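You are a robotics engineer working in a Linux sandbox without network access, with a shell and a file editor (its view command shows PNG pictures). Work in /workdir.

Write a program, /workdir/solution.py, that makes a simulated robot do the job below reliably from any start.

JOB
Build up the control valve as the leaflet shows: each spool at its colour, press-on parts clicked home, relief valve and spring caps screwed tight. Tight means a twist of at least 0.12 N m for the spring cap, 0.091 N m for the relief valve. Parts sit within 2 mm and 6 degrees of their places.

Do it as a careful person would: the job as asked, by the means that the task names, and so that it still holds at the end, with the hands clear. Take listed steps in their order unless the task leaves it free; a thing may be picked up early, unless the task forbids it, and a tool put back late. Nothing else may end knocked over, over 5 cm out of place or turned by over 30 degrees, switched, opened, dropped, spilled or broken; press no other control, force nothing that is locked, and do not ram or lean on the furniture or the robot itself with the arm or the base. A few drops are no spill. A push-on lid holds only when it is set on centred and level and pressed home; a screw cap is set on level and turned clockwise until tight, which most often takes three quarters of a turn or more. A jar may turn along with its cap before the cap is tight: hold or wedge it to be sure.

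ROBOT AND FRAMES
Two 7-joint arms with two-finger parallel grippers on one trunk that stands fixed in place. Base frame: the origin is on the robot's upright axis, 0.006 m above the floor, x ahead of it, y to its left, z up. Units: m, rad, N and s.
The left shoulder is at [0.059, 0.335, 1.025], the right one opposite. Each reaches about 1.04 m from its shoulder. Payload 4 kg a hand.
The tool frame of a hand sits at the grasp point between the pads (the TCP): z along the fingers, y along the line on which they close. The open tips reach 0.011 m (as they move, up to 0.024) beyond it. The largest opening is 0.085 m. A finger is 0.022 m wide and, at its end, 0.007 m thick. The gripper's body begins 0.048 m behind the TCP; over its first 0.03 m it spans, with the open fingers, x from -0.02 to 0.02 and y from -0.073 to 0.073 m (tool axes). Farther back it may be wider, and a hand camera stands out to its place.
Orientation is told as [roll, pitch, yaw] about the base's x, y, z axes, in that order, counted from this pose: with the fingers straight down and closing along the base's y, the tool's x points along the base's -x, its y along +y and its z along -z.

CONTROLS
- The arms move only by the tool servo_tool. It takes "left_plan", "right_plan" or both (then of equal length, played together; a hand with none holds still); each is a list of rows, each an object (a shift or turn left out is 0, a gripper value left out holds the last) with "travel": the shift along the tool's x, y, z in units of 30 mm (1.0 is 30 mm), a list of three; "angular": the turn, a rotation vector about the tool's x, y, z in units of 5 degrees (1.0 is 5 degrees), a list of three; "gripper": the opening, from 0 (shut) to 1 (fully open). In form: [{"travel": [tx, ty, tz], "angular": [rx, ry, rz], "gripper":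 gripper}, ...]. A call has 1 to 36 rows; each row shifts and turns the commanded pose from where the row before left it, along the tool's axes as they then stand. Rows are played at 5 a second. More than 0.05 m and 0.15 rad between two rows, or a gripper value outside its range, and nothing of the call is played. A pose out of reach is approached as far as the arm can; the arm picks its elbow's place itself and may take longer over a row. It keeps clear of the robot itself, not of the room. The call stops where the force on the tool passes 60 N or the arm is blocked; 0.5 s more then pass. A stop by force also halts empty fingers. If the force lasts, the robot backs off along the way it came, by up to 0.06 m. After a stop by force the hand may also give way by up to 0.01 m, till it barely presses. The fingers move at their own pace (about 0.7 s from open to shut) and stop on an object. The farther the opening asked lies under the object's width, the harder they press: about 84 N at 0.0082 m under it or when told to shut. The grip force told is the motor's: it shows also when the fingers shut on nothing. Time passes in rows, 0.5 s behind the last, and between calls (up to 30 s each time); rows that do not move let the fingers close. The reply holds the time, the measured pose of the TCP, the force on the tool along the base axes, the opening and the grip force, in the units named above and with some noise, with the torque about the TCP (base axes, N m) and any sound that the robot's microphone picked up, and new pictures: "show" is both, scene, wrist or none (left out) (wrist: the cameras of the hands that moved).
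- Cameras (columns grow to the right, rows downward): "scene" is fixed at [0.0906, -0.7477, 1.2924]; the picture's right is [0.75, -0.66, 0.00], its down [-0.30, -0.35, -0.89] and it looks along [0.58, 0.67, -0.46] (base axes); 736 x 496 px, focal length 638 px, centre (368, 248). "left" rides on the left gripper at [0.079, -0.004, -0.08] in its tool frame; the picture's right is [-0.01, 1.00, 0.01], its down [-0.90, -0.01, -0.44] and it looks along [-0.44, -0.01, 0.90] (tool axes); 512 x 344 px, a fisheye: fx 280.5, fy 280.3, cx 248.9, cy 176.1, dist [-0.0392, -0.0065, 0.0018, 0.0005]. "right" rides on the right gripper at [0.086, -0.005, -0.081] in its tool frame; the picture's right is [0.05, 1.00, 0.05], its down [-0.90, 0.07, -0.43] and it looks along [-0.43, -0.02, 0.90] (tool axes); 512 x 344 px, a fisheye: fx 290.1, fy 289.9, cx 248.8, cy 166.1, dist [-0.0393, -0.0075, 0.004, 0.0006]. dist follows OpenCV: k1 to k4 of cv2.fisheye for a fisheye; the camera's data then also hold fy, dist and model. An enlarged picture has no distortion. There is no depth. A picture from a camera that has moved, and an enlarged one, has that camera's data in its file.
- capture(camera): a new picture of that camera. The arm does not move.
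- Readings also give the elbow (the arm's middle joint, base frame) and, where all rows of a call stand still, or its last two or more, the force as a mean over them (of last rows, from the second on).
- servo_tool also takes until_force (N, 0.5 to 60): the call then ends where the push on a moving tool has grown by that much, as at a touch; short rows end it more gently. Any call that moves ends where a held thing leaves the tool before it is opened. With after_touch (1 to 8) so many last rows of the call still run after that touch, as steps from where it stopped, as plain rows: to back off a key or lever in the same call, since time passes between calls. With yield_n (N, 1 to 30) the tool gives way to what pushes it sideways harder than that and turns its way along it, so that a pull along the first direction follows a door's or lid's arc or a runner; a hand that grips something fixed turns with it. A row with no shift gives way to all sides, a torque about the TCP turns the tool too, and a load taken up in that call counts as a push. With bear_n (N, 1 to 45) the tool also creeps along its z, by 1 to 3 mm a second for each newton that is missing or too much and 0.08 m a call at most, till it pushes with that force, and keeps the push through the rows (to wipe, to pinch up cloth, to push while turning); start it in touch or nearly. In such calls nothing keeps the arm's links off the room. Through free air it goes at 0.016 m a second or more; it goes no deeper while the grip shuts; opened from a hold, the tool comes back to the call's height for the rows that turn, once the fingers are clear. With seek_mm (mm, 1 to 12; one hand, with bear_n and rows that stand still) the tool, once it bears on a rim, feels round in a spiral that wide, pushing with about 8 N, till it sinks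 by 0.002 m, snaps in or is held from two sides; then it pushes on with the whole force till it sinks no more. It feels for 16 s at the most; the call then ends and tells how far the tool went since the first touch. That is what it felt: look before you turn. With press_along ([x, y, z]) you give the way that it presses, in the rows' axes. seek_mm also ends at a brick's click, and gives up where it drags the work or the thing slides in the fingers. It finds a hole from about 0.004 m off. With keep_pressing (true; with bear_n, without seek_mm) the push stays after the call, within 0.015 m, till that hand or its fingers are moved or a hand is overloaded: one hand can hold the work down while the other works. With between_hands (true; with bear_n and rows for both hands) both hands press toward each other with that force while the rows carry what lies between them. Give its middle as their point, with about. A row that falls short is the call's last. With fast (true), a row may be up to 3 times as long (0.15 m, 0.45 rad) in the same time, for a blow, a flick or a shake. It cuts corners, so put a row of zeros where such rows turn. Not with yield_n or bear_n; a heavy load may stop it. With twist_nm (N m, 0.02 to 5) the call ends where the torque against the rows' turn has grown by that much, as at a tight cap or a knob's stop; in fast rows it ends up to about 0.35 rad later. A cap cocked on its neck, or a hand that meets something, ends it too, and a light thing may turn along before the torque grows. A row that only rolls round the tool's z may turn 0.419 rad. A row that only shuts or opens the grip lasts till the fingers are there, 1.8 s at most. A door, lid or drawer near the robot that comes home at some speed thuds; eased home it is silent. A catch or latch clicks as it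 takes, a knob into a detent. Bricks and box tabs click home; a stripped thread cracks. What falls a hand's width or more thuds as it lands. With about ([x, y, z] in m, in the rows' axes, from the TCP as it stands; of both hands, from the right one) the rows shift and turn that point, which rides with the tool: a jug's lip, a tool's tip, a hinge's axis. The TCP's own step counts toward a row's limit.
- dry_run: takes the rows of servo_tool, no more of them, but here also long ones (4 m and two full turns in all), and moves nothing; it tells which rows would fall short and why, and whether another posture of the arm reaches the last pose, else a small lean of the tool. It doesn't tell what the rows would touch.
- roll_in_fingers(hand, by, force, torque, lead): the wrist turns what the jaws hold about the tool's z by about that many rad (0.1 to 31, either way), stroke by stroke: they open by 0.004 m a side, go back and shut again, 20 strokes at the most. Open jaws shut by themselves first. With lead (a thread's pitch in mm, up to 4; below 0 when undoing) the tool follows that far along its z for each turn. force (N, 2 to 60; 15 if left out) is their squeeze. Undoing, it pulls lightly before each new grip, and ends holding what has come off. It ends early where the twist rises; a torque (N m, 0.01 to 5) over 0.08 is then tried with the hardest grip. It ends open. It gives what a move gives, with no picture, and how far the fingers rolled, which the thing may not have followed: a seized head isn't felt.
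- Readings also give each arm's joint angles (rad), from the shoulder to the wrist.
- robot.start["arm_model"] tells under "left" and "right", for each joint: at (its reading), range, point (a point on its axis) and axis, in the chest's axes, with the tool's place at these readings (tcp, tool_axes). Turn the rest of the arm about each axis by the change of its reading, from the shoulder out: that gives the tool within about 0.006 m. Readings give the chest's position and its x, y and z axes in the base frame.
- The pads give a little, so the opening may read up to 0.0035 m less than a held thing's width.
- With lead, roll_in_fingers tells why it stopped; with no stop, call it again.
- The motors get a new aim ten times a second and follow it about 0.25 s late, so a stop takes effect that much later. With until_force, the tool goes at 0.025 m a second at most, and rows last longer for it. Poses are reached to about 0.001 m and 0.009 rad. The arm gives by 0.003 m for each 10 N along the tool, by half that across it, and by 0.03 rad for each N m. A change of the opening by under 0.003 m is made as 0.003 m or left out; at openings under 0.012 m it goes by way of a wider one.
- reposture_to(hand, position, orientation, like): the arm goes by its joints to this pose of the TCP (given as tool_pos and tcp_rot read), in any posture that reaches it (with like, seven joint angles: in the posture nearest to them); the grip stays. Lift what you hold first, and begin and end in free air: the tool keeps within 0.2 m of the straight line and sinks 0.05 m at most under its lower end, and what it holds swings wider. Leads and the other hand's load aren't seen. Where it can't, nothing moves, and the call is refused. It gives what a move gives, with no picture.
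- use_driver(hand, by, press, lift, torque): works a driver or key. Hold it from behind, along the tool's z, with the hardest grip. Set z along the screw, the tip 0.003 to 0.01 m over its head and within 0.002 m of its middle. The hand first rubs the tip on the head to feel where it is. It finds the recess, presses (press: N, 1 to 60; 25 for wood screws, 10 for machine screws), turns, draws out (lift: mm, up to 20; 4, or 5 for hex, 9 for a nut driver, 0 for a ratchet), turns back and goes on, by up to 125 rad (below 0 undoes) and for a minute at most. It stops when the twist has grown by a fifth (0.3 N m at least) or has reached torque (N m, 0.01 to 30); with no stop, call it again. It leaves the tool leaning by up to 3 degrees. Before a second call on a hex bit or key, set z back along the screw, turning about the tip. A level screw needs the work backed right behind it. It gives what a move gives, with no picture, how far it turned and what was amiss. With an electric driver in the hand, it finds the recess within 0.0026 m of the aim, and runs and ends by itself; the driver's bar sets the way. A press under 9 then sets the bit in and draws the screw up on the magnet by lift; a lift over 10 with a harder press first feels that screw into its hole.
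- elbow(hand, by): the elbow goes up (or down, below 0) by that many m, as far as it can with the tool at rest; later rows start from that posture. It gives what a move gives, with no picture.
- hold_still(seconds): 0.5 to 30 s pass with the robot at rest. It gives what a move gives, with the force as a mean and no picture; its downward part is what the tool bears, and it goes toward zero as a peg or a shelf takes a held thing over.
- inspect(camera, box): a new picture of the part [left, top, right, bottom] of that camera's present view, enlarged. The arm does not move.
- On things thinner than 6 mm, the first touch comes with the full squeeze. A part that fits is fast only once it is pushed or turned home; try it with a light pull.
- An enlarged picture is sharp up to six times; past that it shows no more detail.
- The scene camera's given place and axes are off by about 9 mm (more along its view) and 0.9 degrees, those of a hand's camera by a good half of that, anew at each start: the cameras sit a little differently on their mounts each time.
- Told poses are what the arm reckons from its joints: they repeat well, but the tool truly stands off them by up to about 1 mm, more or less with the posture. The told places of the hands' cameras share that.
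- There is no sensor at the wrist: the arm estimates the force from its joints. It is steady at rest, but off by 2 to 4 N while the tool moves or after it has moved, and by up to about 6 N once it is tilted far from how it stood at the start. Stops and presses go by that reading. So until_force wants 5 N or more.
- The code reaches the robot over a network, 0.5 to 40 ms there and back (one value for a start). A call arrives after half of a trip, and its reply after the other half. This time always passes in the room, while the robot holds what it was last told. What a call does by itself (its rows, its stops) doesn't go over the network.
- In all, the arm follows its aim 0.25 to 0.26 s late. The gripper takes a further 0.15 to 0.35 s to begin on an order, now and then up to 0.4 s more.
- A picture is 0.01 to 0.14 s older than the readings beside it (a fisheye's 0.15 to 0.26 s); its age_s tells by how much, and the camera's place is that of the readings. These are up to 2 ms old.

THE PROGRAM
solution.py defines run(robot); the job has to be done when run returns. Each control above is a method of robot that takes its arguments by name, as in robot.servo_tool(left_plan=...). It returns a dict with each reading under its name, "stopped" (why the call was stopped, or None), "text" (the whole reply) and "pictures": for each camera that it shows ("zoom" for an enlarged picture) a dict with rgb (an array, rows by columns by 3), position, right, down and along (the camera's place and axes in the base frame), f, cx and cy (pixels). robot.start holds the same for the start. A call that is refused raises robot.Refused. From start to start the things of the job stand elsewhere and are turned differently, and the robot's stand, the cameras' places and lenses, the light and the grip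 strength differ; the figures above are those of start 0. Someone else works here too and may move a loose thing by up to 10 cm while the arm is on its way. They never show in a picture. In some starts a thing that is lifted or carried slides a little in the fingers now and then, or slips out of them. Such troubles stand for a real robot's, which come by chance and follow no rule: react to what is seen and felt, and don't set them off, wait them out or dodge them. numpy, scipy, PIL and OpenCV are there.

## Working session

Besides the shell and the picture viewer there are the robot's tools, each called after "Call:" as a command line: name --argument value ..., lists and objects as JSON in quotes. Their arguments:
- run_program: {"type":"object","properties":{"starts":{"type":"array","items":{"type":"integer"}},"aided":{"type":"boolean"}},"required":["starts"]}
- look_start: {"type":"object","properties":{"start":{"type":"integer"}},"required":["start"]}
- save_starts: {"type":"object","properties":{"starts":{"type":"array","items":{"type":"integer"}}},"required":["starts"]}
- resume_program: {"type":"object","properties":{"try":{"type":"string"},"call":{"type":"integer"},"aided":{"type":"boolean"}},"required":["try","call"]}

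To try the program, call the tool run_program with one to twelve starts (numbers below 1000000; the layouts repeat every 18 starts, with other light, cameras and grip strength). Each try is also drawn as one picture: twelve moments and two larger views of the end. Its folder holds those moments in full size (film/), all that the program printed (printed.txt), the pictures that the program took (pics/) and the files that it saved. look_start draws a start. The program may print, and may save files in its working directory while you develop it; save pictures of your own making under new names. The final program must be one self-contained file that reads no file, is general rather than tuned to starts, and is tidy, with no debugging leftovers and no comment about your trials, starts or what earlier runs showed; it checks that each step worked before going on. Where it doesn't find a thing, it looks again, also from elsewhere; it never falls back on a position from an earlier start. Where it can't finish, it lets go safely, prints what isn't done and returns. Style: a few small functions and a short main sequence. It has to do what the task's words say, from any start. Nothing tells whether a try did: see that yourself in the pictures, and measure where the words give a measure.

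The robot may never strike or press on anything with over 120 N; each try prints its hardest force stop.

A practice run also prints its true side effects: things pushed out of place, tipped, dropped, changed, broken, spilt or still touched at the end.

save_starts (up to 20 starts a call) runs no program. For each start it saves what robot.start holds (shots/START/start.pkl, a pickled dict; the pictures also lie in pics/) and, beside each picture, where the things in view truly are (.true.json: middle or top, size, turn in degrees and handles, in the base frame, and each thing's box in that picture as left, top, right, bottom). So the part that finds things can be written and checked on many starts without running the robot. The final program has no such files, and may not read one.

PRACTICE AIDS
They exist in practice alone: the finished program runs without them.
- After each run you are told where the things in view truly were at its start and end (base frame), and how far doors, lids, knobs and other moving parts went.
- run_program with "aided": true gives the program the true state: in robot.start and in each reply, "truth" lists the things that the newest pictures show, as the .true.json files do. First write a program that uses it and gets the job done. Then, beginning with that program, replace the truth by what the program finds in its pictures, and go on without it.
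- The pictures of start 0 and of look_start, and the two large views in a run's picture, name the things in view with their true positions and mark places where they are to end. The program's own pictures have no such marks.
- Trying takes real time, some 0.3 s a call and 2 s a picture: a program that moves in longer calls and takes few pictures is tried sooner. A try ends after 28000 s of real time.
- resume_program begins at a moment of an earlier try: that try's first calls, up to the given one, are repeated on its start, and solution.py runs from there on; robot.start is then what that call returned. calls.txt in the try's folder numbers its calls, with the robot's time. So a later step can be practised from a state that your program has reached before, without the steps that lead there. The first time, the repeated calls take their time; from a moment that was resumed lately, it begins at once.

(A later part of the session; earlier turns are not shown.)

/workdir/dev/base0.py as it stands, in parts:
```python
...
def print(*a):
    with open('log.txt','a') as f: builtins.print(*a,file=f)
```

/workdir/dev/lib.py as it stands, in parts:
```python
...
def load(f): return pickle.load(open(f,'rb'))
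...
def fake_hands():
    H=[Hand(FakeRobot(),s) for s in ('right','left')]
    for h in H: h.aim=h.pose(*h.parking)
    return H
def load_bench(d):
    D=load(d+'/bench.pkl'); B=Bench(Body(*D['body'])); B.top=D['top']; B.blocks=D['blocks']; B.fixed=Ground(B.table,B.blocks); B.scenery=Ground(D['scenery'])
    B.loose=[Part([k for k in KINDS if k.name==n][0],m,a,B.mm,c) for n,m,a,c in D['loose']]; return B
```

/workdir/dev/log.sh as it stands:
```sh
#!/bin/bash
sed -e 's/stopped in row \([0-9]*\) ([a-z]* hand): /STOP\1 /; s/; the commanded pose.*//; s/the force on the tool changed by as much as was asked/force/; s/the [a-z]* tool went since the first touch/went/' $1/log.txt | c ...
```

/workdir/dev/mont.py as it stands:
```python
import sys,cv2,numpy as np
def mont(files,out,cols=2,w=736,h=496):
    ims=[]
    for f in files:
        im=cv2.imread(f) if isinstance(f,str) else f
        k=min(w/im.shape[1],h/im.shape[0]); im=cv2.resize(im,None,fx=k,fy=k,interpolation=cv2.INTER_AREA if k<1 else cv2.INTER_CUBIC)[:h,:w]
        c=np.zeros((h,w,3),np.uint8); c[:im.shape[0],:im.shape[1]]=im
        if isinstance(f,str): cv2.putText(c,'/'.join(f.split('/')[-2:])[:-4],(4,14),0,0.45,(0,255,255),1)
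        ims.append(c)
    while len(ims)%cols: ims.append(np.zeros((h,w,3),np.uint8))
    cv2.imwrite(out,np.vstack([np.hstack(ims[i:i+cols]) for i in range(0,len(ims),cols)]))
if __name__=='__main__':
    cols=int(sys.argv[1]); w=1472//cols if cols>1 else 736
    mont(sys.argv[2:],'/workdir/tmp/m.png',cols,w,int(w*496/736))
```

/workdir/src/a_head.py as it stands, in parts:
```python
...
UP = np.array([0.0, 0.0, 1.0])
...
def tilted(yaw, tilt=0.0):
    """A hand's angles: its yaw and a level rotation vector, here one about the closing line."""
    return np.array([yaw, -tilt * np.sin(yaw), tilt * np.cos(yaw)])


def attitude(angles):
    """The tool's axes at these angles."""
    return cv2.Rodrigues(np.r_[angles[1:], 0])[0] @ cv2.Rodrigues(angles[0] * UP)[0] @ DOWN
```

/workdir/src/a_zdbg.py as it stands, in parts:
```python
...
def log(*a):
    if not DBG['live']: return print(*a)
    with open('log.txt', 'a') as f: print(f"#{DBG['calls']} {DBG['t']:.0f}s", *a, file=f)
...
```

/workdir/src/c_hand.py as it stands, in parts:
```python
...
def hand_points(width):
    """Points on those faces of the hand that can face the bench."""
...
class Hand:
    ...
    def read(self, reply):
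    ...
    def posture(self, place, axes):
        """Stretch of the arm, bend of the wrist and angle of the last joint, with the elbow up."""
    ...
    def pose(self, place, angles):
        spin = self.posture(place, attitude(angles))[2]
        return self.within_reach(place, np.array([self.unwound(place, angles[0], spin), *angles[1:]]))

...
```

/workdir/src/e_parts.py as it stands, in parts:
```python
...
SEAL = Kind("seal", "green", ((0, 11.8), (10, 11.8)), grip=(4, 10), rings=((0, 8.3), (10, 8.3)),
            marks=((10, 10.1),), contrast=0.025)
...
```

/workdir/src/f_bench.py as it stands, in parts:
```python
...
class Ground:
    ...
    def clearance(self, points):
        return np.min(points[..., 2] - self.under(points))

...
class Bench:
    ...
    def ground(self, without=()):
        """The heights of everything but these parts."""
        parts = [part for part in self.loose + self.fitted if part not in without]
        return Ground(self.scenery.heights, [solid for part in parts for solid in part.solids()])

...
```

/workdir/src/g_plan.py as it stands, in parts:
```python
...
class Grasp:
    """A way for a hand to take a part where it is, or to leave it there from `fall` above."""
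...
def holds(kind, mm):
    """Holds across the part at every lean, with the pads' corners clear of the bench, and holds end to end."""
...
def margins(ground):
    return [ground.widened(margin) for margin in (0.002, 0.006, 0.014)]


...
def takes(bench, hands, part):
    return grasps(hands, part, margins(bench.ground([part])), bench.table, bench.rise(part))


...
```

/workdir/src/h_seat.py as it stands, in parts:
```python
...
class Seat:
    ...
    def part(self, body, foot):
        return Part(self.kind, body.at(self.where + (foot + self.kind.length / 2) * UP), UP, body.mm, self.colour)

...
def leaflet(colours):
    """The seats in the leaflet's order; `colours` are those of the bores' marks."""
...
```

```bash
cd /workdir; grep -v "identify\|adjust" runs/024_start4/log.txt | sed -e 's/stopped in row \([0-9]*\) ([a-z]* hand): /STOP\1 /; s/; the commanded pose.*//; s/the force on the tool changed by as much as was asked/force/; s/the [a-z]* tool went since the first touch/went/' | cut -c1-250 | head -125
```

```text
#5 12s [follow miss 3.4] r p=[ 0.5521 -0.0325  1.084 ] a=[ 3.69   0.155 -0.257] F=[ 0.6  1.4 -1.5] Tz=0.11 w=0.0852 gf=0.0
#20 37s [lower 0.8576] r p=[0.5523 0.004  0.87  ] a=[ 1.452 -0.    -0.003] F=[-0.1 -0.3  0.4] Tz=0.31 w=0.0 gf=26.0 STOP11 force
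#35 70s [lower 0.8434] l p=[0.5641 0.1088 0.8697] a=[4.601 0.002 0.003] F=[1.4 0.3 0.1] Tz=-0.03 w=0.0 gf=26.7 STOP8 force
#37 79s colours ['red', 'yellow', 'blue']
#37 79s ===== port plug
#55 111s rack [0.5296 1.5359 0.668  0.254 ]
#55 111s slot  0.24 0.43 [-0.0024 -0.0023] [ 0.0021 -0.0009]
#55 111s slot red 0.46 0.28 [ 0.0015 -0.0001] [-0.0034 -0.0013]
#55 111s slot blue 0.45 0.28 [0.0015 0.0002] [-0.0001 -0.0044]
#55 111s slot yellow 0.44 0.28 [0.0014 0.0004] [-0.0022 -0.0022]
#55 111s BENCH [2, 1, 1, 3, 3, 3, 3, 3] [('spring cap', array([ 1. , -0.1,  0. ])), ('spring cap', array([-0.1, -1. ,  0. ])), ('spring cap', array([-0.1, -1. ,  0. ]))]
#55 111s MOVE port plug right cost 0.6 lean 10 hc 0.0 | [ 0.62  -0.31   0.745] ax [0. 0. 1.] yaw 4.19 tilt 10 c 0.2 fall 0 open 16 | [ 0.54  -0.057  0.851] ax [0. 0. 1.] yaw 3.14 tilt 10 c 0.4 fall 0 open 16
#58 125s seen [1.125 0.375 0.   ] [0. 0. 1.] ('port plug', [0.621, -0.31, 0.745], [0.732, 0.757], 0, 57.0)
#58 125s MOVE port plug right cost 0.5 lean 10 hc 0.0 | [ 0.621 -0.31   0.745] ax [0. 0. 1.] yaw 4.19 tilt 10 c 0.2 fall 0 open 16 | [ 0.54  -0.057  0.851] ax [0. 0. 1.] yaw 3.14 tilt 10 c 0.3 fall 0 open 16
#60 130s [lower 0.7731] r p=[ 0.6193 -0.3132  0.7728] a=[ 4.189  0.148 -0.086] F=[ 1.  -0.3  0.3] Tz=0.29 w=0.0313 gf=0.2
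#61 131s [gripped 0.0151 off [ 0.2394 -0.     -0.2274]] r p=[ 0.6192 -0.3132  0.7727] a=[ 4.189  0.148 -0.086] F=[ 1.6 -0.1  0.5] Tz=0.3 w=0.0151 gf=18.5
#62 131s gripped in hand [0.0615 0.1083 0.0107] 0.4 w 0.0151 ('port plug', [0.621, -0.31, 0.745], [0.732, 0.757], 0, 57.0) [ 0.621  -0.3102  0.745 ]
#65 136s carried in hand [ 0.4926 -0.2498  0.0861] 0.4 w 0.0151 ('port plug', [0.54, -0.057, 0.872], [0.859, 0.884], 0, -3.0) [ 0.5407 -0.0577  0.8717]
#66 138s foot off [ -0.0187   0.1412 -20.9119]
#67 140s [lower 0.8725] r p=[ 0.5373 -0.0578  0.8787] a=[ 3.142  0.    -0.171] F=[0.7 0.9 0.2] Tz=0.22 w=0.0151 gf=18.6 STOP7 force
#67 140s set down 0.2 True
#71 146s [lower 0.8819] r p=[ 0.5405 -0.0577  0.8874] a=[3.143 0.002 0.   ] F=[0.7 0.8 0.6] Tz=0.12 w=0.0 gf=26.4 STOP5 force
#72 148s [HEARD] r p=[ 0.5403 -0.0574  0.886 ] a=[ 3.143  0.005 -0.003] F=[-3.8 -0.7 14.8] Tz=0.1 w=0.0 gf=26.9 heard: snap
#72 148s [press 15 None] r p=[ 0.5403 -0.0574  0.886 ] a=[ 3.143  0.005 -0.003] F=[-3.8 -0.7 14.8] Tz=0.1 w=0.0 gf=26.9 heard: snap
#72 148s felt 0.1 clicked True
#72 148s ===== port plug
#72 148s MOVE port plug right cost 0.3 lean 0 hc 0.0 | [ 0.58  -0.188  0.745] ax [0. 0. 1.] yaw 2.36 tilt 0 c 0.1 fall 0 open 16 | [0.555 0.067 0.851] ax [0. 0. 1.] yaw 2.62 tilt 0 c 0.2 fall 0 open 16
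#75 154s seen [1.125 0.125 0.   ] [0. 0. 1.] ('port plug', [0.58, -0.187, 0.745], [0.732, 0.757], 0, -144.0)
#75 154s MOVE port plug right cost 0.2 lean 0 hc 0.0 | [ 0.581 -0.188  0.745] ax [0. 0. 1.] yaw 2.36 tilt 0 c 0.1 fall 0 open 16 | [0.555 0.067 0.851] ax [0. 0. 1.] yaw 2.62 tilt 0 c 0.2 fall 0 open 16
#77 159s [lower 0.7715] r p=[ 0.5811 -0.1887  0.771 ] a=[ 2.353  0.002 -0.002] F=[ 2.1  0.6 -0.8] Tz=0.4 w=0.0308 gf=0.1
#78 160s [gripped 0.0151 off [-0.3897 -0.     -0.5104]] r p=[ 0.5811 -0.1887  0.7711] a=[ 2.353  0.002 -0.002] F=[ 2.1  0.3 -0.7] Tz=0.4 w=0.0148 gf=18.5
#79 160s gripped in hand [ 0.3524 -0.3547  0.0011] 0.32 w 0.0148 ('port plug', [0.58, -0.187, 0.745], [0.732, 0.757], 0, -144.0) [ 0.5809 -0.1884  0.7452]
#82 166s carried in hand [ 0.7126 -0.2653 -0.0009] 0.28 w 0.0148 ('port plug', [0.554, 0.067, 0.871], [0.858, 0.883], 0, -129.0) [0.5553 0.0665 0.8715]
#83 168s foot off [ -0.0785  -0.1607 -20.5048]
#84 170s [HEARD] r p=[0.5558 0.0666 0.876 ] a=[2.62  0.001 0.002] F=[ 1.2  1.8 -2.3] Tz=0.1 w=0.0148 gf=18.7 heard: snap STOP7 force
#84 170s [lower 0.8707] r p=[0.5558 0.0666 0.876 ] a=[2.62  0.001 0.002] F=[ 1.2  1.8 -2.3] Tz=0.1 w=0.0148 gf=18.7 heard: snap STOP7 force
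#84 170s set down -0.7 True
#88 176s [lower 0.8819] r p=[0.5551 0.0668 0.8862] a=[ 2.62   0.003 -0.002] F=[-0.6  0.   5.7] Tz=0.24 w=0.0 gf=26.9
#88 176s felt 0.3 clicked True
#88 176s ===== relief valve
#88 176s MOVE relief valve left cost 0.2 lean 0 hc 0.0 | [0.667 0.173 0.812] ax [0. 0. 1.] yaw 1.83 tilt 0 c 0.1 fall 0 open 16 | [0.594 0.094 0.85 ] ax [0. 0. 1.] yaw 1.31 tilt 0 c 0.1 fall 0 open 16
#93 189s slot  0.2 0.41 [ 0.0004 -0.005 ] [0.0001 0.0008]
#93 189s seen [0.125 0.75  0.   ] [0. 0. 1.] ('relief valve', [0.668, 0.173, 0.812], [0.778, 0.847], 0, -154.0)
#93 189s MOVE relief valve left cost 0.2 lean 0 hc 0.0 | [0.667 0.173 0.812] ax [0. 0. 1.] yaw 1.83 tilt 0 c 0.1 fall 0 open 16 | [0.594 0.094 0.85 ] ax [0. 0. 1.] yaw 1.31 tilt 0 c 0.1 fall 0 open 16
#95 194s [lower 0.8413] l p=[0.6677 0.1721 0.8417] a=[ 1.832  0.001 -0.002] F=[-0.1  1.9  1.6] Tz=0.02 w=0.0452 gf=0.1
#96 195s [gripped 0.0289 off [-1.3256 -0.      0.3572]] l p=[0.6677 0.1722 0.8418] a=[ 1.832  0.001 -0.002] F=[-0.1  1.9  1.5] Tz=0.01 w=0.0304 gf=35.7
#97 195s gripped in hand [ 0.8453  0.226  -0.0005] 0.33 w 0.0304 ('relief valve', [0.668, 0.173, 0.812], [0.778, 0.847], 0, -154.0) [0.6674 0.1735 0.8125]
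#100 199s carried in hand [ 1.3929 -0.1144  0.003 ] 0.35 w 0.0304 ('relief valve', [0.593, 0.094, 0.893], [0.858, 0.928], 0, 176.0) [0.5929 0.0942 0.8932]
#101 200s foot off [  0.4669   0.3679 -43.6217]
#102 204s [lower 0.8729] l p=[0.5934 0.094  0.8792] a=[ 1.309 -0.001 -0.002] F=[ 0.6  1.6 -0.2] Tz=0.05 w=0.0304 gf=36.1 STOP13 force
#102 204s set down 0.3 True
#106 215s [lower 0.8811] l p=[0.5931 0.0934 0.8804] a=[5.023 0.    0.002] F=[ 0.2  1.8 -0.6] Tz=-0.01 w=0.0405 gf=0.1
#109 221s [turn] l p=[0.5941 0.0952 0.8805] a=[ 0.686  0.003 -0.007] F=[-0.8  4.3  0.2] Tz=0.01 w=0.0304 gf=25.4
#114 233s [turn] l p=[0.5943 0.0952 0.8791] a=[ 0.684  0.004 -0.005] F=[-1.2  2.6 -1. ] Tz=0.03 w=0.0304 gf=28.8
#119 245s [turn] l p=[0.5947 0.0956 0.8786] a=[ 0.684  0.002 -0.005] F=[-1.4  2.1 -0.4] Tz=0.07 w=0.0304 gf=25.2
#124 257s [turn] l p=[0.5942 0.0952 0.8772] a=[ 0.681  0.002 -0.01 ] F=[-2.3  3.4  0.2] Tz=-0.02 w=0.0299 gf=22.8
#129 274s [turn] l p=[0.5922 0.0954 0.876 ] a=[ 2.784 -0.001  0.003] F=[-3.2  4.8 -0.1] Tz=0.0 w=0.0299 gf=21.7
#134 288s [turn] l p=[0.5921 0.0953 0.8761] a=[ 2.781 -0.     0.005] F=[-3.6  3.6  0.3] Tz=0.01 w=0.0299 gf=21.6
#139 300s [turn] l p=[0.5925 0.0944 0.8765] a=[ 3.636 -0.004  0.003] F=[-0.4  2.1 -0.4] Tz=0.03 w=0.0299 gf=22.8 STOP20 the torque grew by the amount asked
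#146 311s wring 0.03 went 0.029 twist 0.13 idle -0.02
#148 314s wring 0.06 went 0.040 twist 0.81 idle -0.02
#148 314s TIGHT after 22.2
#152 320s [lower 0.8985] l p=[0.5934 0.0946 0.902 ] a=[ 4.81  0.   -0.  ] F=[1.2 0.7 0.9] Tz=0.09 w=0.0 gf=27.3 STOP5 force
#152 320s felt -0.5 clicked False
#152 320s ===== tamper cap
#152 320s MOVE tamper cap left cost 0.6 lean 5 hc 0.0 | [ 0.393 -0.281  0.743] ax [0. 0. 1.] yaw 1.83 tilt 5 c 0.4 fall 0 open 16 | [0.594 0.094 0.873] ax [0. 0. 1.] yaw 3.67 tilt 5 c 0.2 fall 0 open 16
#155 329s seen [ 0.375 -0.25   0.   ] [0. 0. 1.] ('tamper cap', [0.393, -0.281, 0.743], [0.732, 0.754], 0, 164.0)
#155 329s MOVE tamper cap left cost 0.3 lean 5 hc 0.0 | [ 0.393 -0.281  0.743] ax [0. 0. 1.] yaw 1.83 tilt 5 c 0.2 fall 0 open 16 | [0.594 0.094 0.873] ax [0. 0. 1.] yaw 1.83 tilt 5 c 0.1 fall 0 open 16
#157 334s [lower 0.7642] l p=[ 0.3928 -0.2801  0.7634] a=[ 1.829 -0.082 -0.024] F=[ 0.9  1.6 -1.1] Tz=0.05 w=0.0348 gf=0.0
#158 335s [gripped 0.0192 off [-0.114   0.     -0.7973]] l p=[ 0.3928 -0.2801  0.7634] a=[ 1.829 -0.082 -0.024] F=[ 0.9  1.7 -1. ] Tz=0.04 w=0.0189 gf=17.5
#159 335s gripped in hand [-0.0318  0.1209 -0.003 ] 0.35 w 0.0189 ('tamper cap', [0.393, -0.281, 0.743], [0.732, 0.754], 0, 164.0) [ 0.3932 -0.2813  0.7435]
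#162 341s carried in hand [0.3613 0.0958 0.0306] 0.33 w 0.0189 ('tamper cap', [0.593, 0.094, 0.901], [0.89, 0.912], 0, 164.0) [0.5933 0.0942 0.9015]
#163 342s foot off [  0.1192   0.2941 -28.4916]
#164 345s [lower 0.8868] l p=[0.5932 0.0955 0.8934] a=[ 1.829 -0.082 -0.024] F=[ 0.   1.6 -0.7] Tz=0.07 w=0.0189 gf=17.5 STOP9 force
#164 345s set down 0.6 True
#168 351s [lower 0.9025] l p=[0.5939 0.0936 0.9074] a=[ 1.831 -0.003 -0.006] F=[-0.3 -0.1  6.9] Tz=-0.06 w=0.0 gf=27.3
#169 353s [press 15 None] l p=[0.594  0.0937 0.9072] a=[ 1.831 -0.003 -0.008] F=[-1.6  0.5 14.5] Tz=-0.03 w=0.0 gf=27.1
#170 355s [press 25 None] l p=[0.594  0.0938 0.907 ] a=[ 1.831 -0.004 -0.012] F=[-4.3  1.5 25.1] Tz=-0.04 w=0.0 gf=26.8
#171 357s [HEARD] l p=[0.5938 0.0941 0.9059] a=[ 1.831 -0.004 -0.01 ] F=[-8.8  2.7 35.4] Tz=0.01 w=0.0 gf=26.8 heard: snap
#171 357s [press 35 None] l p=[0.5938 0.0941 0.9059] a=[ 1.831 -0.004 -0.01 ] F=[-8.8  2.7 35.4] Tz=0.01 w=0.0 gf=26.8 heard: snap
#171 357s felt -0.6 clicked True
#171 357s ===== seal
#171 357s MOVE seal right cost 0.2 lean 0 hc 0.0 | [ 0.41  -0.086  0.738] ax [0. 0. 1.] yaw 4.71 tilt 0 c 0.1 fall 0 open 16 | [ 0.573 -0.092  0.859] ax [0. 0. 1.] yaw 4.71 tilt 0 c 0.1 fall 0 open 16
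#176 370s seen [0.5   0.375 0.   ] [0. 0. 1.] ('spool seal', [0.41, -0.086, 0.738], [0.732, 0.743], 0, -43.0)
#176 370s MOVE seal right cost 0.2 lean 0 hc 0.0 | [ 0.411 -0.086  0.738] ax [0. 0. 1.] yaw 4.71 tilt 0 c 0.1 fall 0 open 16 | [ 0.573 -0.092  0.859] ax [0. 0. 1.] yaw 4.71 tilt 0 c 0.1 fall 0 open 16
#178 375s [lower 0.7608] r p=[ 0.41   -0.0867  0.76  ] a=[ 4.716 -0.007 -0.   ] F=[ 1.8  0.5 -0.2] Tz=0.22 w=0.042 gf=0.0
#179 376s [gripped 0.0254 off [ 0.8504  0.     -0.8394]] r p=[ 0.4101 -0.0867  0.7605] a=[ 4.716 -0.007 -0.   ] F=[1.7 0.5 0.9] Tz=0.27 w=0.0228 gf=1.7
#180 376s gripped in hand [ 1.6216  0.8812 -0.0114] 0.31 w 0.0228 ('spool seal', [0.409, -0.086, 0.738], [0.732, 0.743], 0, -43.0) [ 0.4101 -0.086   0.7386]
#183 382s carried in hand [ 1.2519 -0.4953  0.005 ] 0.3 w 0.0252 ('spool seal', [0.572, -0.092, 0.873], [0.867, 0.878], 0, -43.0) [ 0.5722 -0.0927  0.8735]
#184 383s foot off [ -0.633    0.0523 -14.3552]
#185 385s [lower 0.8747] r p=[ 0.5731 -0.0933  0.8786] a=[4.716 0.004 0.002] F=[0.8 1.7 0.1] Tz=0.25 w=0.0252 gf=11.5 STOP6 force
#185 385s set down -2.1 True
#189 392s [lower 0.8768] r p=[ 0.5726 -0.0922  0.8823] a=[ 4.707 -0.004  0.   ] F=[1.2 1.8 1.3] Tz=0.22 w=0.0 gf=27.2 STOP5 force
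#190 394s [HEARD] r p=[ 0.5726 -0.0923  0.8809] a=[ 4.707 -0.003 -0.004] F=[-3.4 -0.8 15.2] Tz=0.23 w=0.0 gf=27.2 heard: snap
#190 394s [press 15 None] r p=[ 0.5726 -0.0923  0.8809] a=[ 4.707 -0.003 -0.004] F=[-3.4 -0.8 15.2] Tz=0.23 w=0.0 gf=27.2 heard: snap
#190 394s felt 0.1 clicked True
#190 394s ===== seal
#190 394s MOVE seal left cost 0.3 lean 0 hc 0.0 | [0.553 0.345 0.738] ax [0. 0. 1.] yaw 2.09 tilt 0 c 0.1 fall 0 open 16 | [ 0.58  -0.03   0.859] ax [0. 0. 1.] yaw 1.31 tilt 0 c 0.2 fall 0 open 16
#193 404s [follow miss 3.3] l p=[0.5531 0.3448 0.8284] a=[2.101 0.004 0.003] F=[ 0.   1.2 -1.1] Tz=-0.02 w=0.0417 gf=0.0
#195 406s seen [ 0.5   -0.125  0.   ] [0. 0. 1.] ('spool seal', [0.553, 0.345, 0.738], [0.732, 0.743], 0, 17.0)
#195 406s MOVE seal left cost 0.3 lean 0 hc 0.0 | [0.553 0.345 0.738] ax [0. 0. 1.] yaw 2.09 tilt 0 c 0.1 fall 0 open 16 | [ 0.58  -0.03   0.859] ax [0. 0. 1.] yaw 3.14 tilt 0 c 0.2 fall 0 open 16
#197 410s [lower 0.7608] l p=[0.5532 0.3451 0.7602] a=[ 2.093 -0.005  0.004] F=[ 0.1 -0.1  1.4] Tz=0.02 w=0.0417 gf=0.1
#198 412s [gripped 0.0254 off [ 0.4384  0.     -0.6313]] l p=[0.5532 0.3452 0.7604] a=[ 2.093 -0.005  0.004] F=[0.3 0.5 0.9] Tz=0.08 w=0.0224 gf=2.0
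#199 412s gripped in hand [0.6173 0.9321 0.0068] 0.32 w 0.0224 ('spool seal', [0.553, 0.345, 0.738], [0.732, 0.743], 0, 17.0) [0.5533 0.3447 0.7383]
#202 417s carried in hand [0.6262 0.749  0.003 ] 0.26 w 0.0224 ('spool seal', [0.578, -0.029, 0.873], [0.868, 0.879], 0, 77.0) [ 0.5789 -0.0291  0.874 ]
#203 419s foot off [  0.6482   0.2192 -15.237 ]
#204 420s [lower 0.8747] l p=[ 0.5793 -0.0302  0.8783] a=[ 3.14  -0.004 -0.002] F=[-0.1  0.3  3.4] Tz=0.08 w=0.0248 gf=8.3
#204 420s set down -2.4 False
#204 420s TROUBLE seal it does not go in
#206 425s [SLIP] l p=[0.5534 0.3457 0.832 ] a=[ 2.094 -0.002 -0.004] F=[1.4 1.8 0. ] Tz=-0.06 w=0.0216 gf=0.1 STOP5 the held thing left the tool
#206 425s TROUBLE seal it slipped out of the fingers
#226 465s rack [0.5319 1.5708 0.668  0.256 ]
#226 465s slot yellow 0.14 0.17 [ 0.0065 -0.0044] [-0.005   0.0059]
#226 465s slot red 0.44 0.28 [ 0.0005 -0.0019] [-0.0029 -0.005 ]
#226 465s slot blue 0.43 0.29 [ 0.0022 -0.0019] [-0.0031 -0.0024]
#226 465s slot yellow 0.4 0.28 [ 0.0041 -0.0017] [ 0.0025 -0.006 ]
#226 465s BENCH [0, 0, 0, 2, 3, 3, 3, 3] [('spring cap', array([ 1. , -0.1,  0. ])), ('spring cap', array([-0.1, -1. ,  0. ])), ('spring cap', array([-0.1, -1. ,  0. ]))]
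#226 465s MOVE seal left cost 0.3 lean 0 hc 0.0 | [0.454 0.301 0.738] ax [0. 0. 1.] yaw 1.83 tilt 0 c 0.2 fall 0 open 16 | [ 0.58  -0.03   0.859] ax [0. 0. 1.] yaw 1.31 tilt 0 c 0.2 fall 0 open 16
#229 478s seen [ 0.125 -0.25   0.   ] [0. 0. 1.] ('spool seal', [0.454, 0.302, 0.738], [0.732, 0.743], 180, -142.0)
#229 478s MOVE seal left cost 0.3 lean 0 hc 0.0 | [0.454 0.301 0.738] ax [0. 0. 1.] yaw 1.83 tilt 0 c 0.1 fall 0 open 16 | [ 0.58  -0.03   0.859] ax [0. 0. 1.] yaw 1.31 tilt 0 c 0.2 fall 0 open 16
#231 482s [lower 0.7608] l p=[0.4543 0.3009 0.7599] a=[1.838 0.003 0.003] F=[ 0.7  1.2 -1. ] Tz=-0.01 w=0.0417 gf=0.0
#232 484s [gripped 0.0254 off [ 0.0321  0.     -0.9334]] l p=[0.4546 0.301  0.7614] a=[1.829 0.002 0.005] F=[1.1 2.6 1.3] Tz=-0.03 w=0.0213 gf=3.6
#233 484s gripped in hand [ 1.3567 -1.7102 -0.0109] 0.27 w 0.0213 ('spool seal', [0.455, 0.302, 0.738], [0.732, 0.743], 180, -142.0) [0.4545 0.301  0.7396]
#236 489s carried in hand [ 2.1353  0.72   -0.0072] 0.23 w 0.0213 ('spool seal', [0.58, -0.029, 0.872], [0.866, 0.877], 180, -172.0) [ 0.5799 -0.0299  0.8735]
#237 491s foot off [ -0.4243   0.1153 -14.9391]
```

```bash
cd /workdir && cat > dev/sum.py <<'EOF'
import sys,re
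for d in sys.argv[1:]:
    out=''; print('##',d)
    for l in open(d+'/log.txt'):
        m=re.match(r'#(\d+) (\d+)s (.*)',l)
        if not m: continue
        n,t,x=m.groups()
        if x.startswith('====='): out+=f"|{x.split()[-1][:4]}#{n} "
        elif x.startswith('TROUBLE'): out+=f"\n  !!#{n} {t}s {x[8:]}\n"
        elif x.startswith('set down'): out+='d'+x.split()[2]+('' if 'True' in x else 'N')+' '
        elif x.startswith('felt'): out+='f'+x.split()[1]+('c' if 'True' in x else '')+' '
        elif x.startswith('TIGHT'): out+='T'+x.split()[-1]+f'({tw}) '
        elif x.startswith('wring'): tw=x.split('twist ')[1].split()[0]
        elif x.startswith('[press 8'): out+='SEEK '
        elif x.startswith('make room'): out+='ROOM '
        elif x.startswith('NOTE'): out+='<'+x[5:60]+'> '
        elif x.startswith('BENCH'): out+=x.split(']')[0].replace(', ','')+'] '
        elif 'crack' in x or 'thud' in x or 'heard: pop' in x: out+=f"HEARD#{n}:"+x.split('heard:')[1][:12]+' '
    print(out,f'END {t}s')
EOF
cat > dev/log.sh <<'EOF'
#!/bin/bash
# log.sh RUN lo hi [width]
awk -v lo=$2 -v hi=$3 '{n=substr($1,2)+0; if(n>=lo&&n<=hi) print}' $1/log.txt | sed -e 's/stopped in row \([0-9]*\) ([a-z]* hand): /STOP\1 /; s/; the commanded pose.*//; s/the force on the tool changed by as much as was asked/force/; s/the [a-z]* tool went since the first touch/went/; s/  */ /g; s/\[ /[/g' | cut -c1-${4:-220}
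EOF
python3 dev/sum.py runs/024_start4; grep -n "carried in" runs/024_start4/log.txt | sed 's/  */ /g' | cut -d' ' -f1,6- | cut -c1-170 | tail -n +8
```

```text
## runs/024_start4
|plug#37 BENCH [21133333] d0.2 f0.1c |plug#72 d-0.7 f0.3c |valv#88 d0.3 T22.2(0.81) f-0.5 |cap#152 d0.6 f-0.6c |seal#171 d-2.1 f0.1c |seal#190 d-2.4N 
  !!#204 420s seal it does not go in

  !!#206 425s seal it slipped out of the fingers
BENCH [00023333] d-2.1 f-0.2c |seal#243 d-1.2 f0.0c |spoo#262 SEEK d0.1 |spoo#279 d0.3 |spoo#292 
  !!#300 624s red spool it slipped out of the fingers
BENCH [00001333] SEEK d0.4 |spri#335 d0.2 |spri#348 d1.3 |spri#361 d0.8 |reta#374 d0.7 f0.4c |reta#393 d2.1 f0.5c |reta#411 d1.6 f-0.0c |cap#431 
  !!#442 923s spring cap it slipped out of the fingers
BENCH [00000003] d-0.3 T22.3(0.32) f-0.4 |cap#523 d-0.2 d-0.0 T22.3(0.28) f-0.6 |cap#611 
  !!#622 1332s spring cap the right arm was stopped on its way
d0.1 BENCH [00000001] 
  !!#658 1405s spring cap the right arm was stopped on its way
d-0.2 BENCH [00000001] 
  !!#694 1478s spring cap the right arm was stopped on its way
d-0.1 BENCH [00000001] 
  !!#729 1550s spring cap the right arm was stopped on its way
d-0.3 BENCH [00000001] 
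  !!#764 1621s spring cap the right arm was stopped on its way
d-0.1 BENCH [00000001] d-0.3 d0.6 T22.3(0.52) f-0.7  END 1846s
194:#255 [ 2.2021 -0.2617 -0.1882] 0.29 w 0.0224 ('spool seal', [0.587, 0.032, 0.873], [0.867, 0.878], 0, -149.0) [0.5872 0.031 0.8736]
211:#274 [-0.264 0.0889 -0.0232] 0.37 w 0.0128 ('blue-collared spool', [0.572, -0.092, 0.939], [0.867, 1.01], 0, -20.0) [ 0.5727 -0.0917 0.939 ]
225:#289 [-0.6169 -0.2639 -0.0539] 0.34 w 0.0128 ('yellow-collared spool', [0.579, -0.03, 0.94], [0.869, 1.011], 0, 116.0) [ 0.5796 -0.0298 0.9401]
265:#330 [ 0.8856 -0.411 0. ] 0.4 w 0.0128 ('red-collared spool', [0.587, 0.031, 0.94], [0.869, 1.012], 0, 2.0) [0.5864 0.032 0.9409]
279:#345 [-0.743 0.2902 -0.0657] 0.32 w 0.0196 ('centring spring', [0.572, -0.092, 0.927], [0.913, 0.941], 0, 109.0) [ 0.5723 -0.0925 0.9269]
291:#358 [1.1785 0.0413 0. ] 0.38 w 0.0192 ('centring spring', [0.579, -0.03, 0.925], [0.911, 0.939], 0, -48.0) [ 0.5794 -0.0301 0.9263]
303:#371 [0.6163 0.3738 0.1084] 0.35 w 0.0201 ('centring spring', [0.586, 0.032, 0.926], [0.912, 0.94], 0, 51.0) [0.5866 0.0321 0.9259]
315:#386 [0.9726 0.0847 0.0018] 0.32 w 0.0213 ('spring retainer', [0.572, -0.092, 0.92], [0.913, 0.926], 0, -61.0) [ 0.5726 -0.0925 0.9201]
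331:#403 [ 2.0031 -0.432 -0.3591] 0.23 w 0.0213 ('spring retainer', [0.58, -0.03, 0.917], [0.91, 0.924], 0, 54.0) [ 0.58 -0.0308 0.9186]
350:#424 [ 0.9308 -0.1145 -0.1638] 0.36 w 0.0213 ('spring retainer', [0.587, 0.033, 0.918], [0.912, 0.925], 0, 8.0) [0.5866 0.0325 0.9196]
390:#473 [ 2.5264 -0.6263 -1.4545] 0.36 w 0.0399 ('spring retainer', [0.579, -0.03, 0.898], [0.892, 0.904], 0, 54.0) [ 0.5804 -0.0309 0.9507]
414:#533 [ 0.2492 0.2499 -0.0215] 0.38 w 0.0384 ('blue-collared spool', [0.572, -0.092, 0.829], [0.757, 0.9], 0, -20.0) [ 0.5506 -0.25 0.7872]
425:#549 [-0.1085 -0.0005 0.0621] 0.42 w 0.0393 ('spring retainer', [0.572, -0.092, 0.898], [0.892, 0.904], 0, -61.0) [ 0.5731 -0.0921 0.9503]
458:#625 [ 2.4132 -2.0746 -1.9876] 0.47 w 0.0399 ('blue-collared spool', [0.572, -0.092, 0.829], [0.757, 0.9], 0, -20.0) [ 0.5004 -0.4051 0.7869]
484:#661 [ 1.0561 -2.0889 -0.8781] 0.45 w 0.0393 ('blue-collared spool', [0.572, -0.092, 0.829], [0.757, 0.9], 0, -20.0) [ 0.4991 -0.4009 0.7868]
509:#697 [ 0.9703 -1.8351 -0.8025] 0.47 w 0.0388 ('blue-collared spool', [0.572, -0.092, 0.829], [0.757, 0.9], 0, -20.0) [ 0.4999 -0.4002 0.7872]
537:#732 [ 1.064 -1.6035 -0.8926] 0.44 w 0.0393 ('blue-collared spool', [0.572, -0.092, 0.829], [0.757, 0.9], 0, -20.0) [ 0.4995 -0.4004 0.7872]
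561:#767 [ 1.0387 -1.982 -0.8709] 0.46 w 0.0393 ('blue-collared spool', [0.572, -0.092, 0.829], [0.757, 0.9], 0, -20.0) [ 0.4994 -0.3996 0.7868]
582:#801 [0.5626 0.2494 0.6704] 0.52 w 0.0393 ('relief valve', [0.594, 0.095, 0.844], [0.809, 0.878], 0, -18.0) [0.5454 0.2547 0.8004]
593:#816 [-0.0324 0.1207 0. ] 0.34 w 0.0399 ('spring retainer', [0.587, 0.032, 0.898], [0.892, 0.904], 0, 8.0) [0.5861 0.0318 0.9494]
```

```bash
cd /workdir; dev/log.sh runs/024_start4 611 626 400 | grep -v identify; echo; dev/log.sh runs/024_start4 274 278; dev/log.sh runs/024_start4 298 333 | grep -v "identify\|MOVE"; dev/log.sh runs/024_start4 431 476 | grep -v "identify\|slot"
```

```text
#611 1304s [lower 0.9322] l p=[0.5723 -0.0917 0.9356] a=[4.4 -0.004 -0.002] F=[-1.3 2.2 5.4] Tz=-0.03 w=0.0 gf=26.5
#611 1304s felt -0.6 clicked False
#611 1304s ===== spring cap
#611 1304s MOVE spring cap right cost 7.2 lean 50 hc 0.0 | [0.498 -0.404 0.753] ax [1. -0.1 0. ] yaw 3.08 tilt -40 c 1.6 fall 0 open 16 | [0.546 0.254 0.766] ax [0. 0. 1.] yaw 3.14 tilt 50 c 5.6 fall 0 open 16
#612 1312s [follow miss 4.5] l p=[0.3568 0.5996 1.0535] a=[1.597 -0.009 -0.003] F=[0.6 1. 0. ] Tz=-0.06 w=0.0 gf=27.2
#616 1319s seen [1.25 -0.5 0. ] [0.9979 -0.0642 0. ] ('blue-collared spool', [0.572, -0.092, 0.829], [0.757, 0.9], 0, -20.0)
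#616 1319s MOVE spring cap right cost 7.1 lean 50 hc 0.0 | [0.499 -0.405 0.753] ax [1. -0.1 0. ] yaw 3.08 tilt -40 c 1.5 fall 0 open 16 | [0.546 0.254 0.766] ax [0. 0. 1.] yaw 3.14 tilt 50 c 5.5 fall 0 open 16
#619 1327s [lower 0.7636] r p=[0.5217 -0.407 0.7634] a=[3.074 0.049 0.696] F=[1.3 -0.4 -0.1] Tz=0.21 w=0.0559 gf=0.0
#620 1329s [gripped 0.0396 off [-0.4768 -0. 0.1788]] r p=[0.5217 -0.4071 0.7634] a=[3.075 0.047 0.695] F=[1.3 0. 0.1] Tz=0.25 w=0.0399 gf=36.4
#621 1329s gripped in hand [0.4718 -2.0459 -0.3929] 0.52 w 0.0399 ('blue-collared spool', [0.572, -0.092, 0.829], [0.757, 0.9], 0, -20.0) [0.4992 -0.4056 0.7525]
#622 1332s [follow miss 817.6] r p=[0.521 -0.4066 0.9459] a=[3.08 0.044 0.694] F=[3.1 1. -0.5] Tz=0.25 w=0.0399 gf=36.1 right hand out of reach, approached as far as the arm can: row 8 (row 8: joint 6 at its end (1 is at the shoulder); short by 0.008 m and 0.0 rad)
#622 1332s TROUBLE spring cap the right arm was stopped on its way
#625 1335s carried in hand [2.4132 -2.0746 -1.9876] 0.47 w 0.0399 ('blue-collared spool', [0.572, -0.092, 0.829], [0.757, 0.9], 0, -20.0) [0.5004 -0.4051 0.7869]
#626 1336s foot off [0.1604 0.1013 -34.0945]

#274 566s carried in hand [-0.264 0.0889 -0.0232] 0.37 w 0.0128 ('blue-collared spool', [0.572, -0.092, 0.939], [0.867, 1.01], 0, -20.0) [0.5727 -0.0917 0.939 ]
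#275 568s foot off [-0.2237 -0.46 -110.4981]
#276 570s [lower 0.8878] l p=[0.5711 -0.0914 0.9907] a=[2.354 -0.059 -0.061] F=[1. 2.5 -2.4] Tz=-0.02 w=0.0128 gf=30.5 STOP6 force
#277 579s [press 8 4] l p=[0.571 -0.0909 0.9109] a=[2.354 -0.06 -0.063] F=[0.4 2.3 -2.6] Tz=0.08 w=0.0128 gf=30.1 went: [-0.0003, 0.0004, -0.0802]
#278 581s [lower 0.8878] l p=[0.5709 -0.0907 0.8939] a=[2.354 -0.06 -0.063] F=[-0.4 1.7 -0.7] Tz=-0.05 w=0.0128 gf=30.5 STOP6 force
#278 581s set down 0.1 True
#298 623s [gripped 0.0127 off [-1.2338 -0. -0.5005]] l p=[0.6691 0.2272 0.8742] a=[2.354 -0.061 -0.061] F=[-0.8 2.5 0.5] Tz=-0.1 w=0.0128 gf=28.6
#299 623s gripped in hand [-0.2636 0.2657 -0.0227] 0.29 w 0.0128 ('red-collared spool', [0.669, 0.227, 0.808], [0.737, 0.879], 0, 7.0) [0.6691 0.2272 0.8085]
#300 624s [SLIP] l p=[0.6692 0.2274 0.9663] a=[2.356 -0.059 -0.062] F=[-0.1 0.3 -0.2] Tz=-0.03 w=0.0044 gf=0.1 STOP5 the held thing left the tool
#300 624s TROUBLE red spool it slipped out of the fingers
#320 664s rack [0.5842 1.5359 0.67 0.254 ]
#320 664s slot 0.14 0.18 [-0.002 0.0003] [-0.0004 0.0013]
#320 664s slot red 0.46 0.29 [-0.0004 0.0003] [-0.0056 -0.0003]
#320 664s slot 0.15 0.15 [-0.0034 -0.0006] [-0.0015 -0.0035]
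#320 664s slot 0.13 0.15 [-0.0035 0.0003] [-0.0016 -0.004 ]
#320 664s BENCH [0, 0, 0, 0, 1, 3, 3, 3] [('spring cap', array([1. , -0.1, 0. ])), ('spring cap', array([-0.1, -1. , 0. ])), ('spring cap', array([-0.1, -1. , 0. ]))]
#323 678s slot red 0.49 0.28 [0.0004 0. ] [-0.0034 0.0049]
#323 678s seen [0.375 0. 0. ] [0. 0. 1.] ('red-collared spool', [0.669, 0.228, 0.808], [0.737, 0.879], 0, 2.0)
#325 683s [lower 0.8735] l p=[0.6691 0.2264 0.8725] a=[1.831 0.001 0.004] F=[0.5 1.5 0.1] Tz=0.1 w=0.0292 gf=0.0
#326 684s [gripped 0.0127 off [-0.8724 -0. -1.0244]] l p=[0.6689 0.2275 0.8726] a=[1.831 0.001 0.004] F=[0. 2.1 0.1] Tz=0.1 w=0.0128 gf=27.6
#327 684s gripped in hand [0.942 -0.1373 -0.0024] 0.26 w 0.0128 ('red-collared spool', [0.669, 0.228, 0.808], [0.737, 0.879], 0, 2.0) [0.6684 0.2284 0.8084]
#330 689s carried in hand [0.8856 -0.411 0. ] 0.4 w 0.0128 ('red-collared spool', [0.587, 0.031, 0.94], [0.869, 1.012], 0, 2.0) [0.5864 0.032 0.9409]
#331 690s foot off [-0.0323 0.3073 -112.2974]
#332 692s [lower 0.8868] l p=[0.5861 0.0316 0.99 ] a=[1.831 0.002 0.001] F=[-0.5 3. -0.9] Tz=0.09 w=0.0128 gf=27.8 STOP6 force
#333 704s [press 8 4] l p=[0.5867 0.0317 0.9103] a=[1.831 0. -0. ] F=[0.2 1.5 -1.4] Tz=0.03 w=0.0128 gf=27.7
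#431 896s [HEARD] l p=[0.5867 0.0319 0.928 ] a=[1.044 -0.005 -0.008] F=[-3.8 3.9 15.9] Tz=0.06 w=0.0 gf=27.0 heard: snap
#431 896s [press 15 None] l p=[0.5867 0.0319 0.928 ] a=[1.044 -0.005 -0.008] F=[-3.8 3.9 15.9] Tz=0.06 w=0.0 gf=27.0 heard: snap
#431 896s felt -0.0 clicked True
#431 896s ===== spring cap
#431 896s MOVE spring cap right cost 5.8 lean -30 hc 0.0 | [0.635 -0.387 0.753] ax [-0.1 -1. 0. ] yaw 4.63 tilt 60 c 3.4 fall 0 open 16 | [0.58 -0.03 0.885] ax [0. 0. 1.] yaw 5.50 tilt -30 c 2.4 fall 0 open 16
#436 911s seen [1.25 0.125 0. ] [-0.0793 -0.9968 0. ] ('blue-collared spool', [0.572, -0.092, 0.829], [0.757, 0.9], 0, -20.0)
#436 911s MOVE spring cap right cost 5.8 lean -30 hc 0.0 | [0.637 -0.387 0.753] ax [-0.1 -1. 0. ] yaw 4.63 tilt 60 c 3.4 fall 0 open 16 | [0.58 -0.03 0.885] ax [0. 0. 1.] yaw 5.50 tilt -30 c 2.4 fall 0 open 16
#439 920s [lower 0.7597] r p=[0.6349 -0.4116 0.7593] a=[4.632 1.048 -0.086] F=[0.2 -1.7 -1. ] Tz=0.13 w=0.0559 gf=0.2
#440 921s [gripped 0.0396 off [0.3544 -0. -0.0745]] r p=[0.6349 -0.4116 0.7593] a=[4.63 1.047 -0.088] F=[0.2 -1.6 -1.1] Tz=0.12 w=0.0399 gf=36.1
#441 921s gripped in hand [0.1857 -0.031 0.3243] 0.42 w 0.0399 ('blue-collared spool', [0.572, -0.092, 0.829], [0.757, 0.9], 0, -20.0) [0.6369 -0.3874 0.7525]
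#442 923s [SLIP] r p=[0.6346 -0.4117 0.8591] a=[4.631 1.043 -0.088] F=[0.7 -1.4 -1.2] Tz=0.04 w=0.0292 gf=0.1 STOP5 the held thing left the tool
#442 923s TROUBLE spring cap it slipped out of the fingers
#462 962s rack [0.6091 1.5359 0.67 0.256 ]
#462 962s BENCH [0, 0, 0, 0, 0, 0, 0, 3] [('spring cap', array([1. , -0.1, 0. ])), ('spring cap', array([-0.2, -1. , 0. ])), ('spring cap', array([-0.1, -1. , 0. ]))]
#462 962s MOVE spring cap right cost 5.7 lean -30 hc 0.0 | [0.704 -0.219 0.753] ax [-0.1 -1. 0. ] yaw 4.57 tilt 60 c 3.4 fall 0 open 16 | [0.58 -0.03 0.885] ax [0. 0. 1.] yaw 5.50 tilt -30 c 2.4 fall 0 open 16
#465 975s seen [1. 0.625 0. ] [-0.1452 -0.9894 0. ] ('blue-collared spool', [0.572, -0.092, 0.829], [0.757, 0.9], 0, -20.0)
#465 975s MOVE spring cap right cost 5.7 lean -30 hc 0.0 | [0.705 -0.218 0.753] ax [-0.1 -1. 0. ] yaw 4.57 tilt 60 c 3.4 fall 0 open 16 | [0.58 -0.03 0.885] ax [0. 0. 1.] yaw 5.50 tilt -30 c 2.4 fall 0 open 16
#468 984s [lower 0.7597] r p=[0.7016 -0.2428 0.76 ] a=[4.572 1.038 -0.151] F=[1.4 -0.5 -1.1] Tz=0.33 w=0.0559 gf=0.0
#469 986s [gripped 0.0396 off [-0.0506 -0. 0.5249]] r p=[0.7016 -0.2428 0.76 ] a=[4.572 1.038 -0.151] F=[1.4 -0.5 -0.9] Tz=0.31 w=0.0399 gf=36.2
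#470 986s gripped in hand [0.0533 -0.1415 0.0917] 0.45 w 0.0399 ('blue-collared spool', [0.572, -0.092, 0.829], [0.757, 0.9], 0, -20.0) [0.7051 -0.2185 0.7525]
#473 993s carried in hand [2.5264 -0.6263 -1.4545] 0.36 w 0.0399 ('spring retainer', [0.579, -0.03, 0.898], [0.892, 0.904], 0, 54.0) [0.5804 -0.0309 0.9507]
#474 994s foot off [-0.2209 -0.0544 -65.4761]
#475 998s [lower 0.9037] r p=[0.5749 -0.0258 0.9094] a=[5.497 -0.368 -0.37 ] F=[1.1 2.2 -0.2] Tz=-0.03 w=0.0399 gf=36.6 STOP18 force
#475 998s set down -0.3 True
```

```bash
cd /workdir && ls runs/024_start4/s0*; python3 - <<'EOF'
import sys,glob; sys.path.insert(0,'dev')
from mont import mont
d='runs/024_start4/'
mont([d+f'c{n:04d}.png' for n in (176,195,229,236,473)]+glob.glob(d+'s0*.png'),'tmp/m.png',3,480,400)
EOF
```

```text
runs/024_start4/s0869_end.png
```

View /workdir/tmp/m.png

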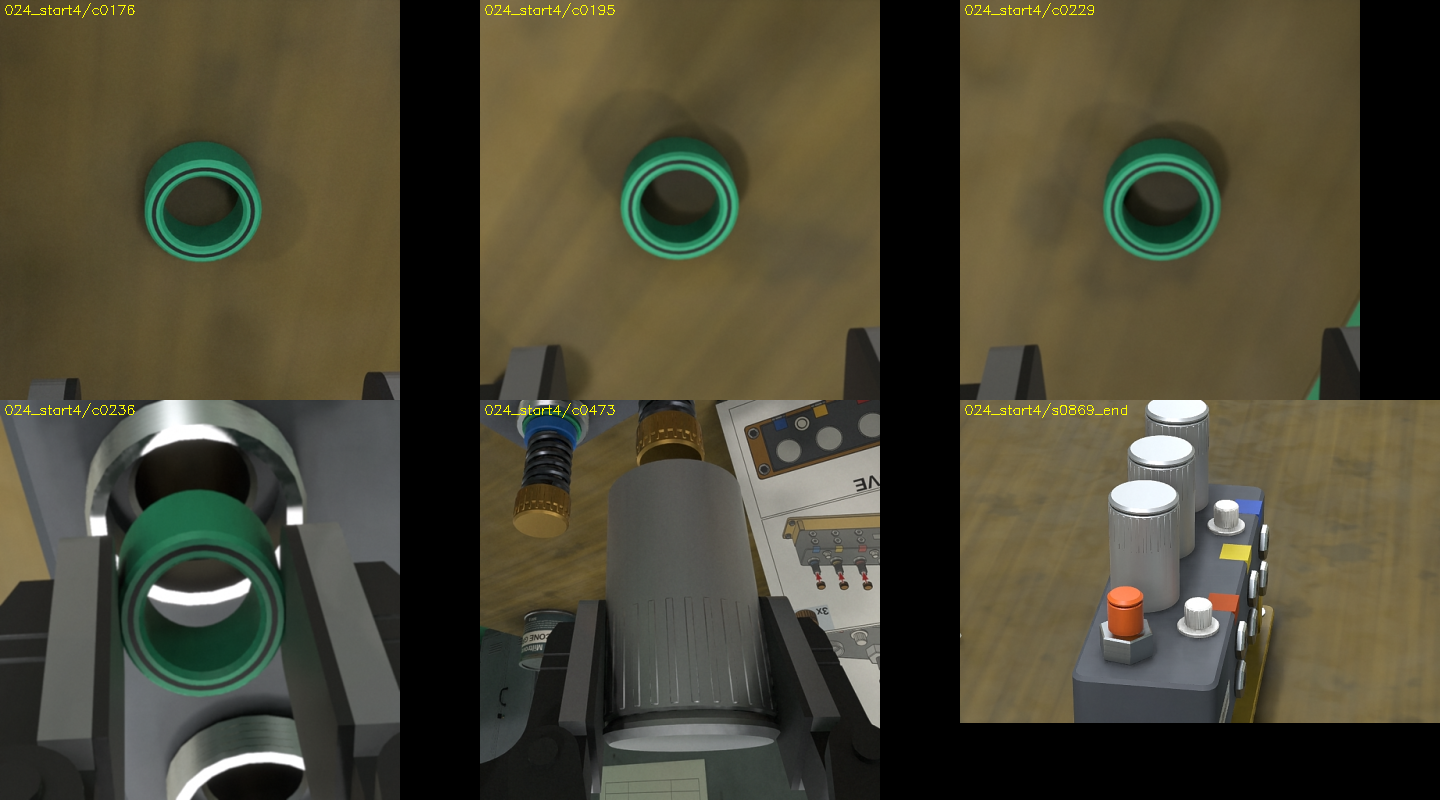

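```bash
cd /workdir && ls -l --time-style=full-iso runs/021_start*/film.png runs/020*/film.png | awk '{print $7,$9}'; python3 - <<'EOF'
exec(open('/workdir/dev/lib.py').read())
S=load('shots/0/start.pkl'); m=S['arm_model']['right']; print([j['range'] for j in (m['joints'] if 'joints' in m else m)] if not isinstance(m,dict) or 'joints' in m else m.keys())
H=fake_hands(); h=H[0]
for z in (0.7634,0.8,0.9,0.9459): print(h.posture(np.array([0.521,-0.4066,z]),attitude(np.array([3.08,0.044,0.694]))))
B=load_bench('runs/021_start3'); part=min(B.loose,key=lambda p:np.linalg.norm(p.middle[:2]-[0.724,-0.038]))
B.loose=[p for p in B.loose if p.kind is not SEAL or p is part]
for n in (4,6):
    B.fitted=[s.part(B.body,s.home) for s in leaflet(['blue','yellow','red'])[:n]]
    print([(g.hand.side,g.yaw,g.tilt,g.cost) for g in takes(B,H,part).values()])
G=margins(B.ground([part]))
for hold in holds(SEAL,B.mm):
    if hold.lean==0 and not hold.axis[1]:
        for yaw in np.pi+np.radians([-15,0,15]):
            g=Grasp(part,h,hold,yaw,0,hold.width+0.008,0,0); axes=attitude(tilted(yaw)); place=part.middle-axes@hold.middle; pts=hand_points(g.opening)@axes.T
            print(hold.middle,h.posture(place+0.035*UP,axes)[0],[round(G[0].clearance(pts+g.pose(l)[0])*1000) for l in (0,0.035,0.06,0.09,0.12)])
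EOF
```

```text
00:00:00.000000000 runs/020_start2/film.png
00:00:00.000000000 runs/020_start6/film.png
00:00:00.000000000 runs/021_start0/film.png
00:00:00.000000000 runs/021_start1/film.png
00:00:00.000000000 runs/021_start10/film.png
00:00:00.000000000 runs/021_start11/film.png
00:00:00.000000000 runs/021_start12/film.png
00:00:00.000000000 runs/021_start2/film.png
00:00:00.000000000 runs/021_start3/film.png
00:00:00.000000000 runs/021_start5/film.png
00:00:00.000000000 runs/021_start7/film.png
00:00:00.000000000 runs/021_start8/film.png
dict_keys(['at', 'range', 'point', 'axis', 'slides', 'tcp', 'tool_axes'])
(np.float64(0.6653773843856484), np.float64(1.7165910538229532), np.float64(0.06309180622382446))
(np.float64(0.6650919175028217), np.float64(1.7704686452746314), np.float64(0.06562409604764499))
(np.float64(0.6745142995927941), np.float64(1.9560633704735255), np.float64(0.07488906249940043))
(np.float64(0.6837104486712308), np.float64(2.060901102282044), np.float64(0.08072659398040359))
[]
[]
[0.     0.     0.0229] 0.7322284563534368 [2, 37, 48, 58, 51]
[0.     0.     0.0229] 0.7322284563534368 [2, 37, 48, 78, 114]
[0.     0.     0.0229] 0.7322284563534368 [2, 37, 11, 21, 51]
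[0.005  0.     0.0229] 0.7283693391384815 [-12, 23, 48, 58, 51]
[0.005  0.     0.0229] 0.7276948277222651 [-12, 23, 48, 78, 56]
[0.005  0.     0.0229] 0.7273310050957745 [-49, -14, 11, 21, 51]
[-0.005   0.      0.0229] 0.7361013044346855 [2, 37, 48, 58, 51]
[-0.005   0.      0.0229] 0.7367681197593563 [2, 37, 54, 84, 114]
[-0.005   0.      0.0229] 0.7371272845403597 [2, 37, 11, 21, 51]
```

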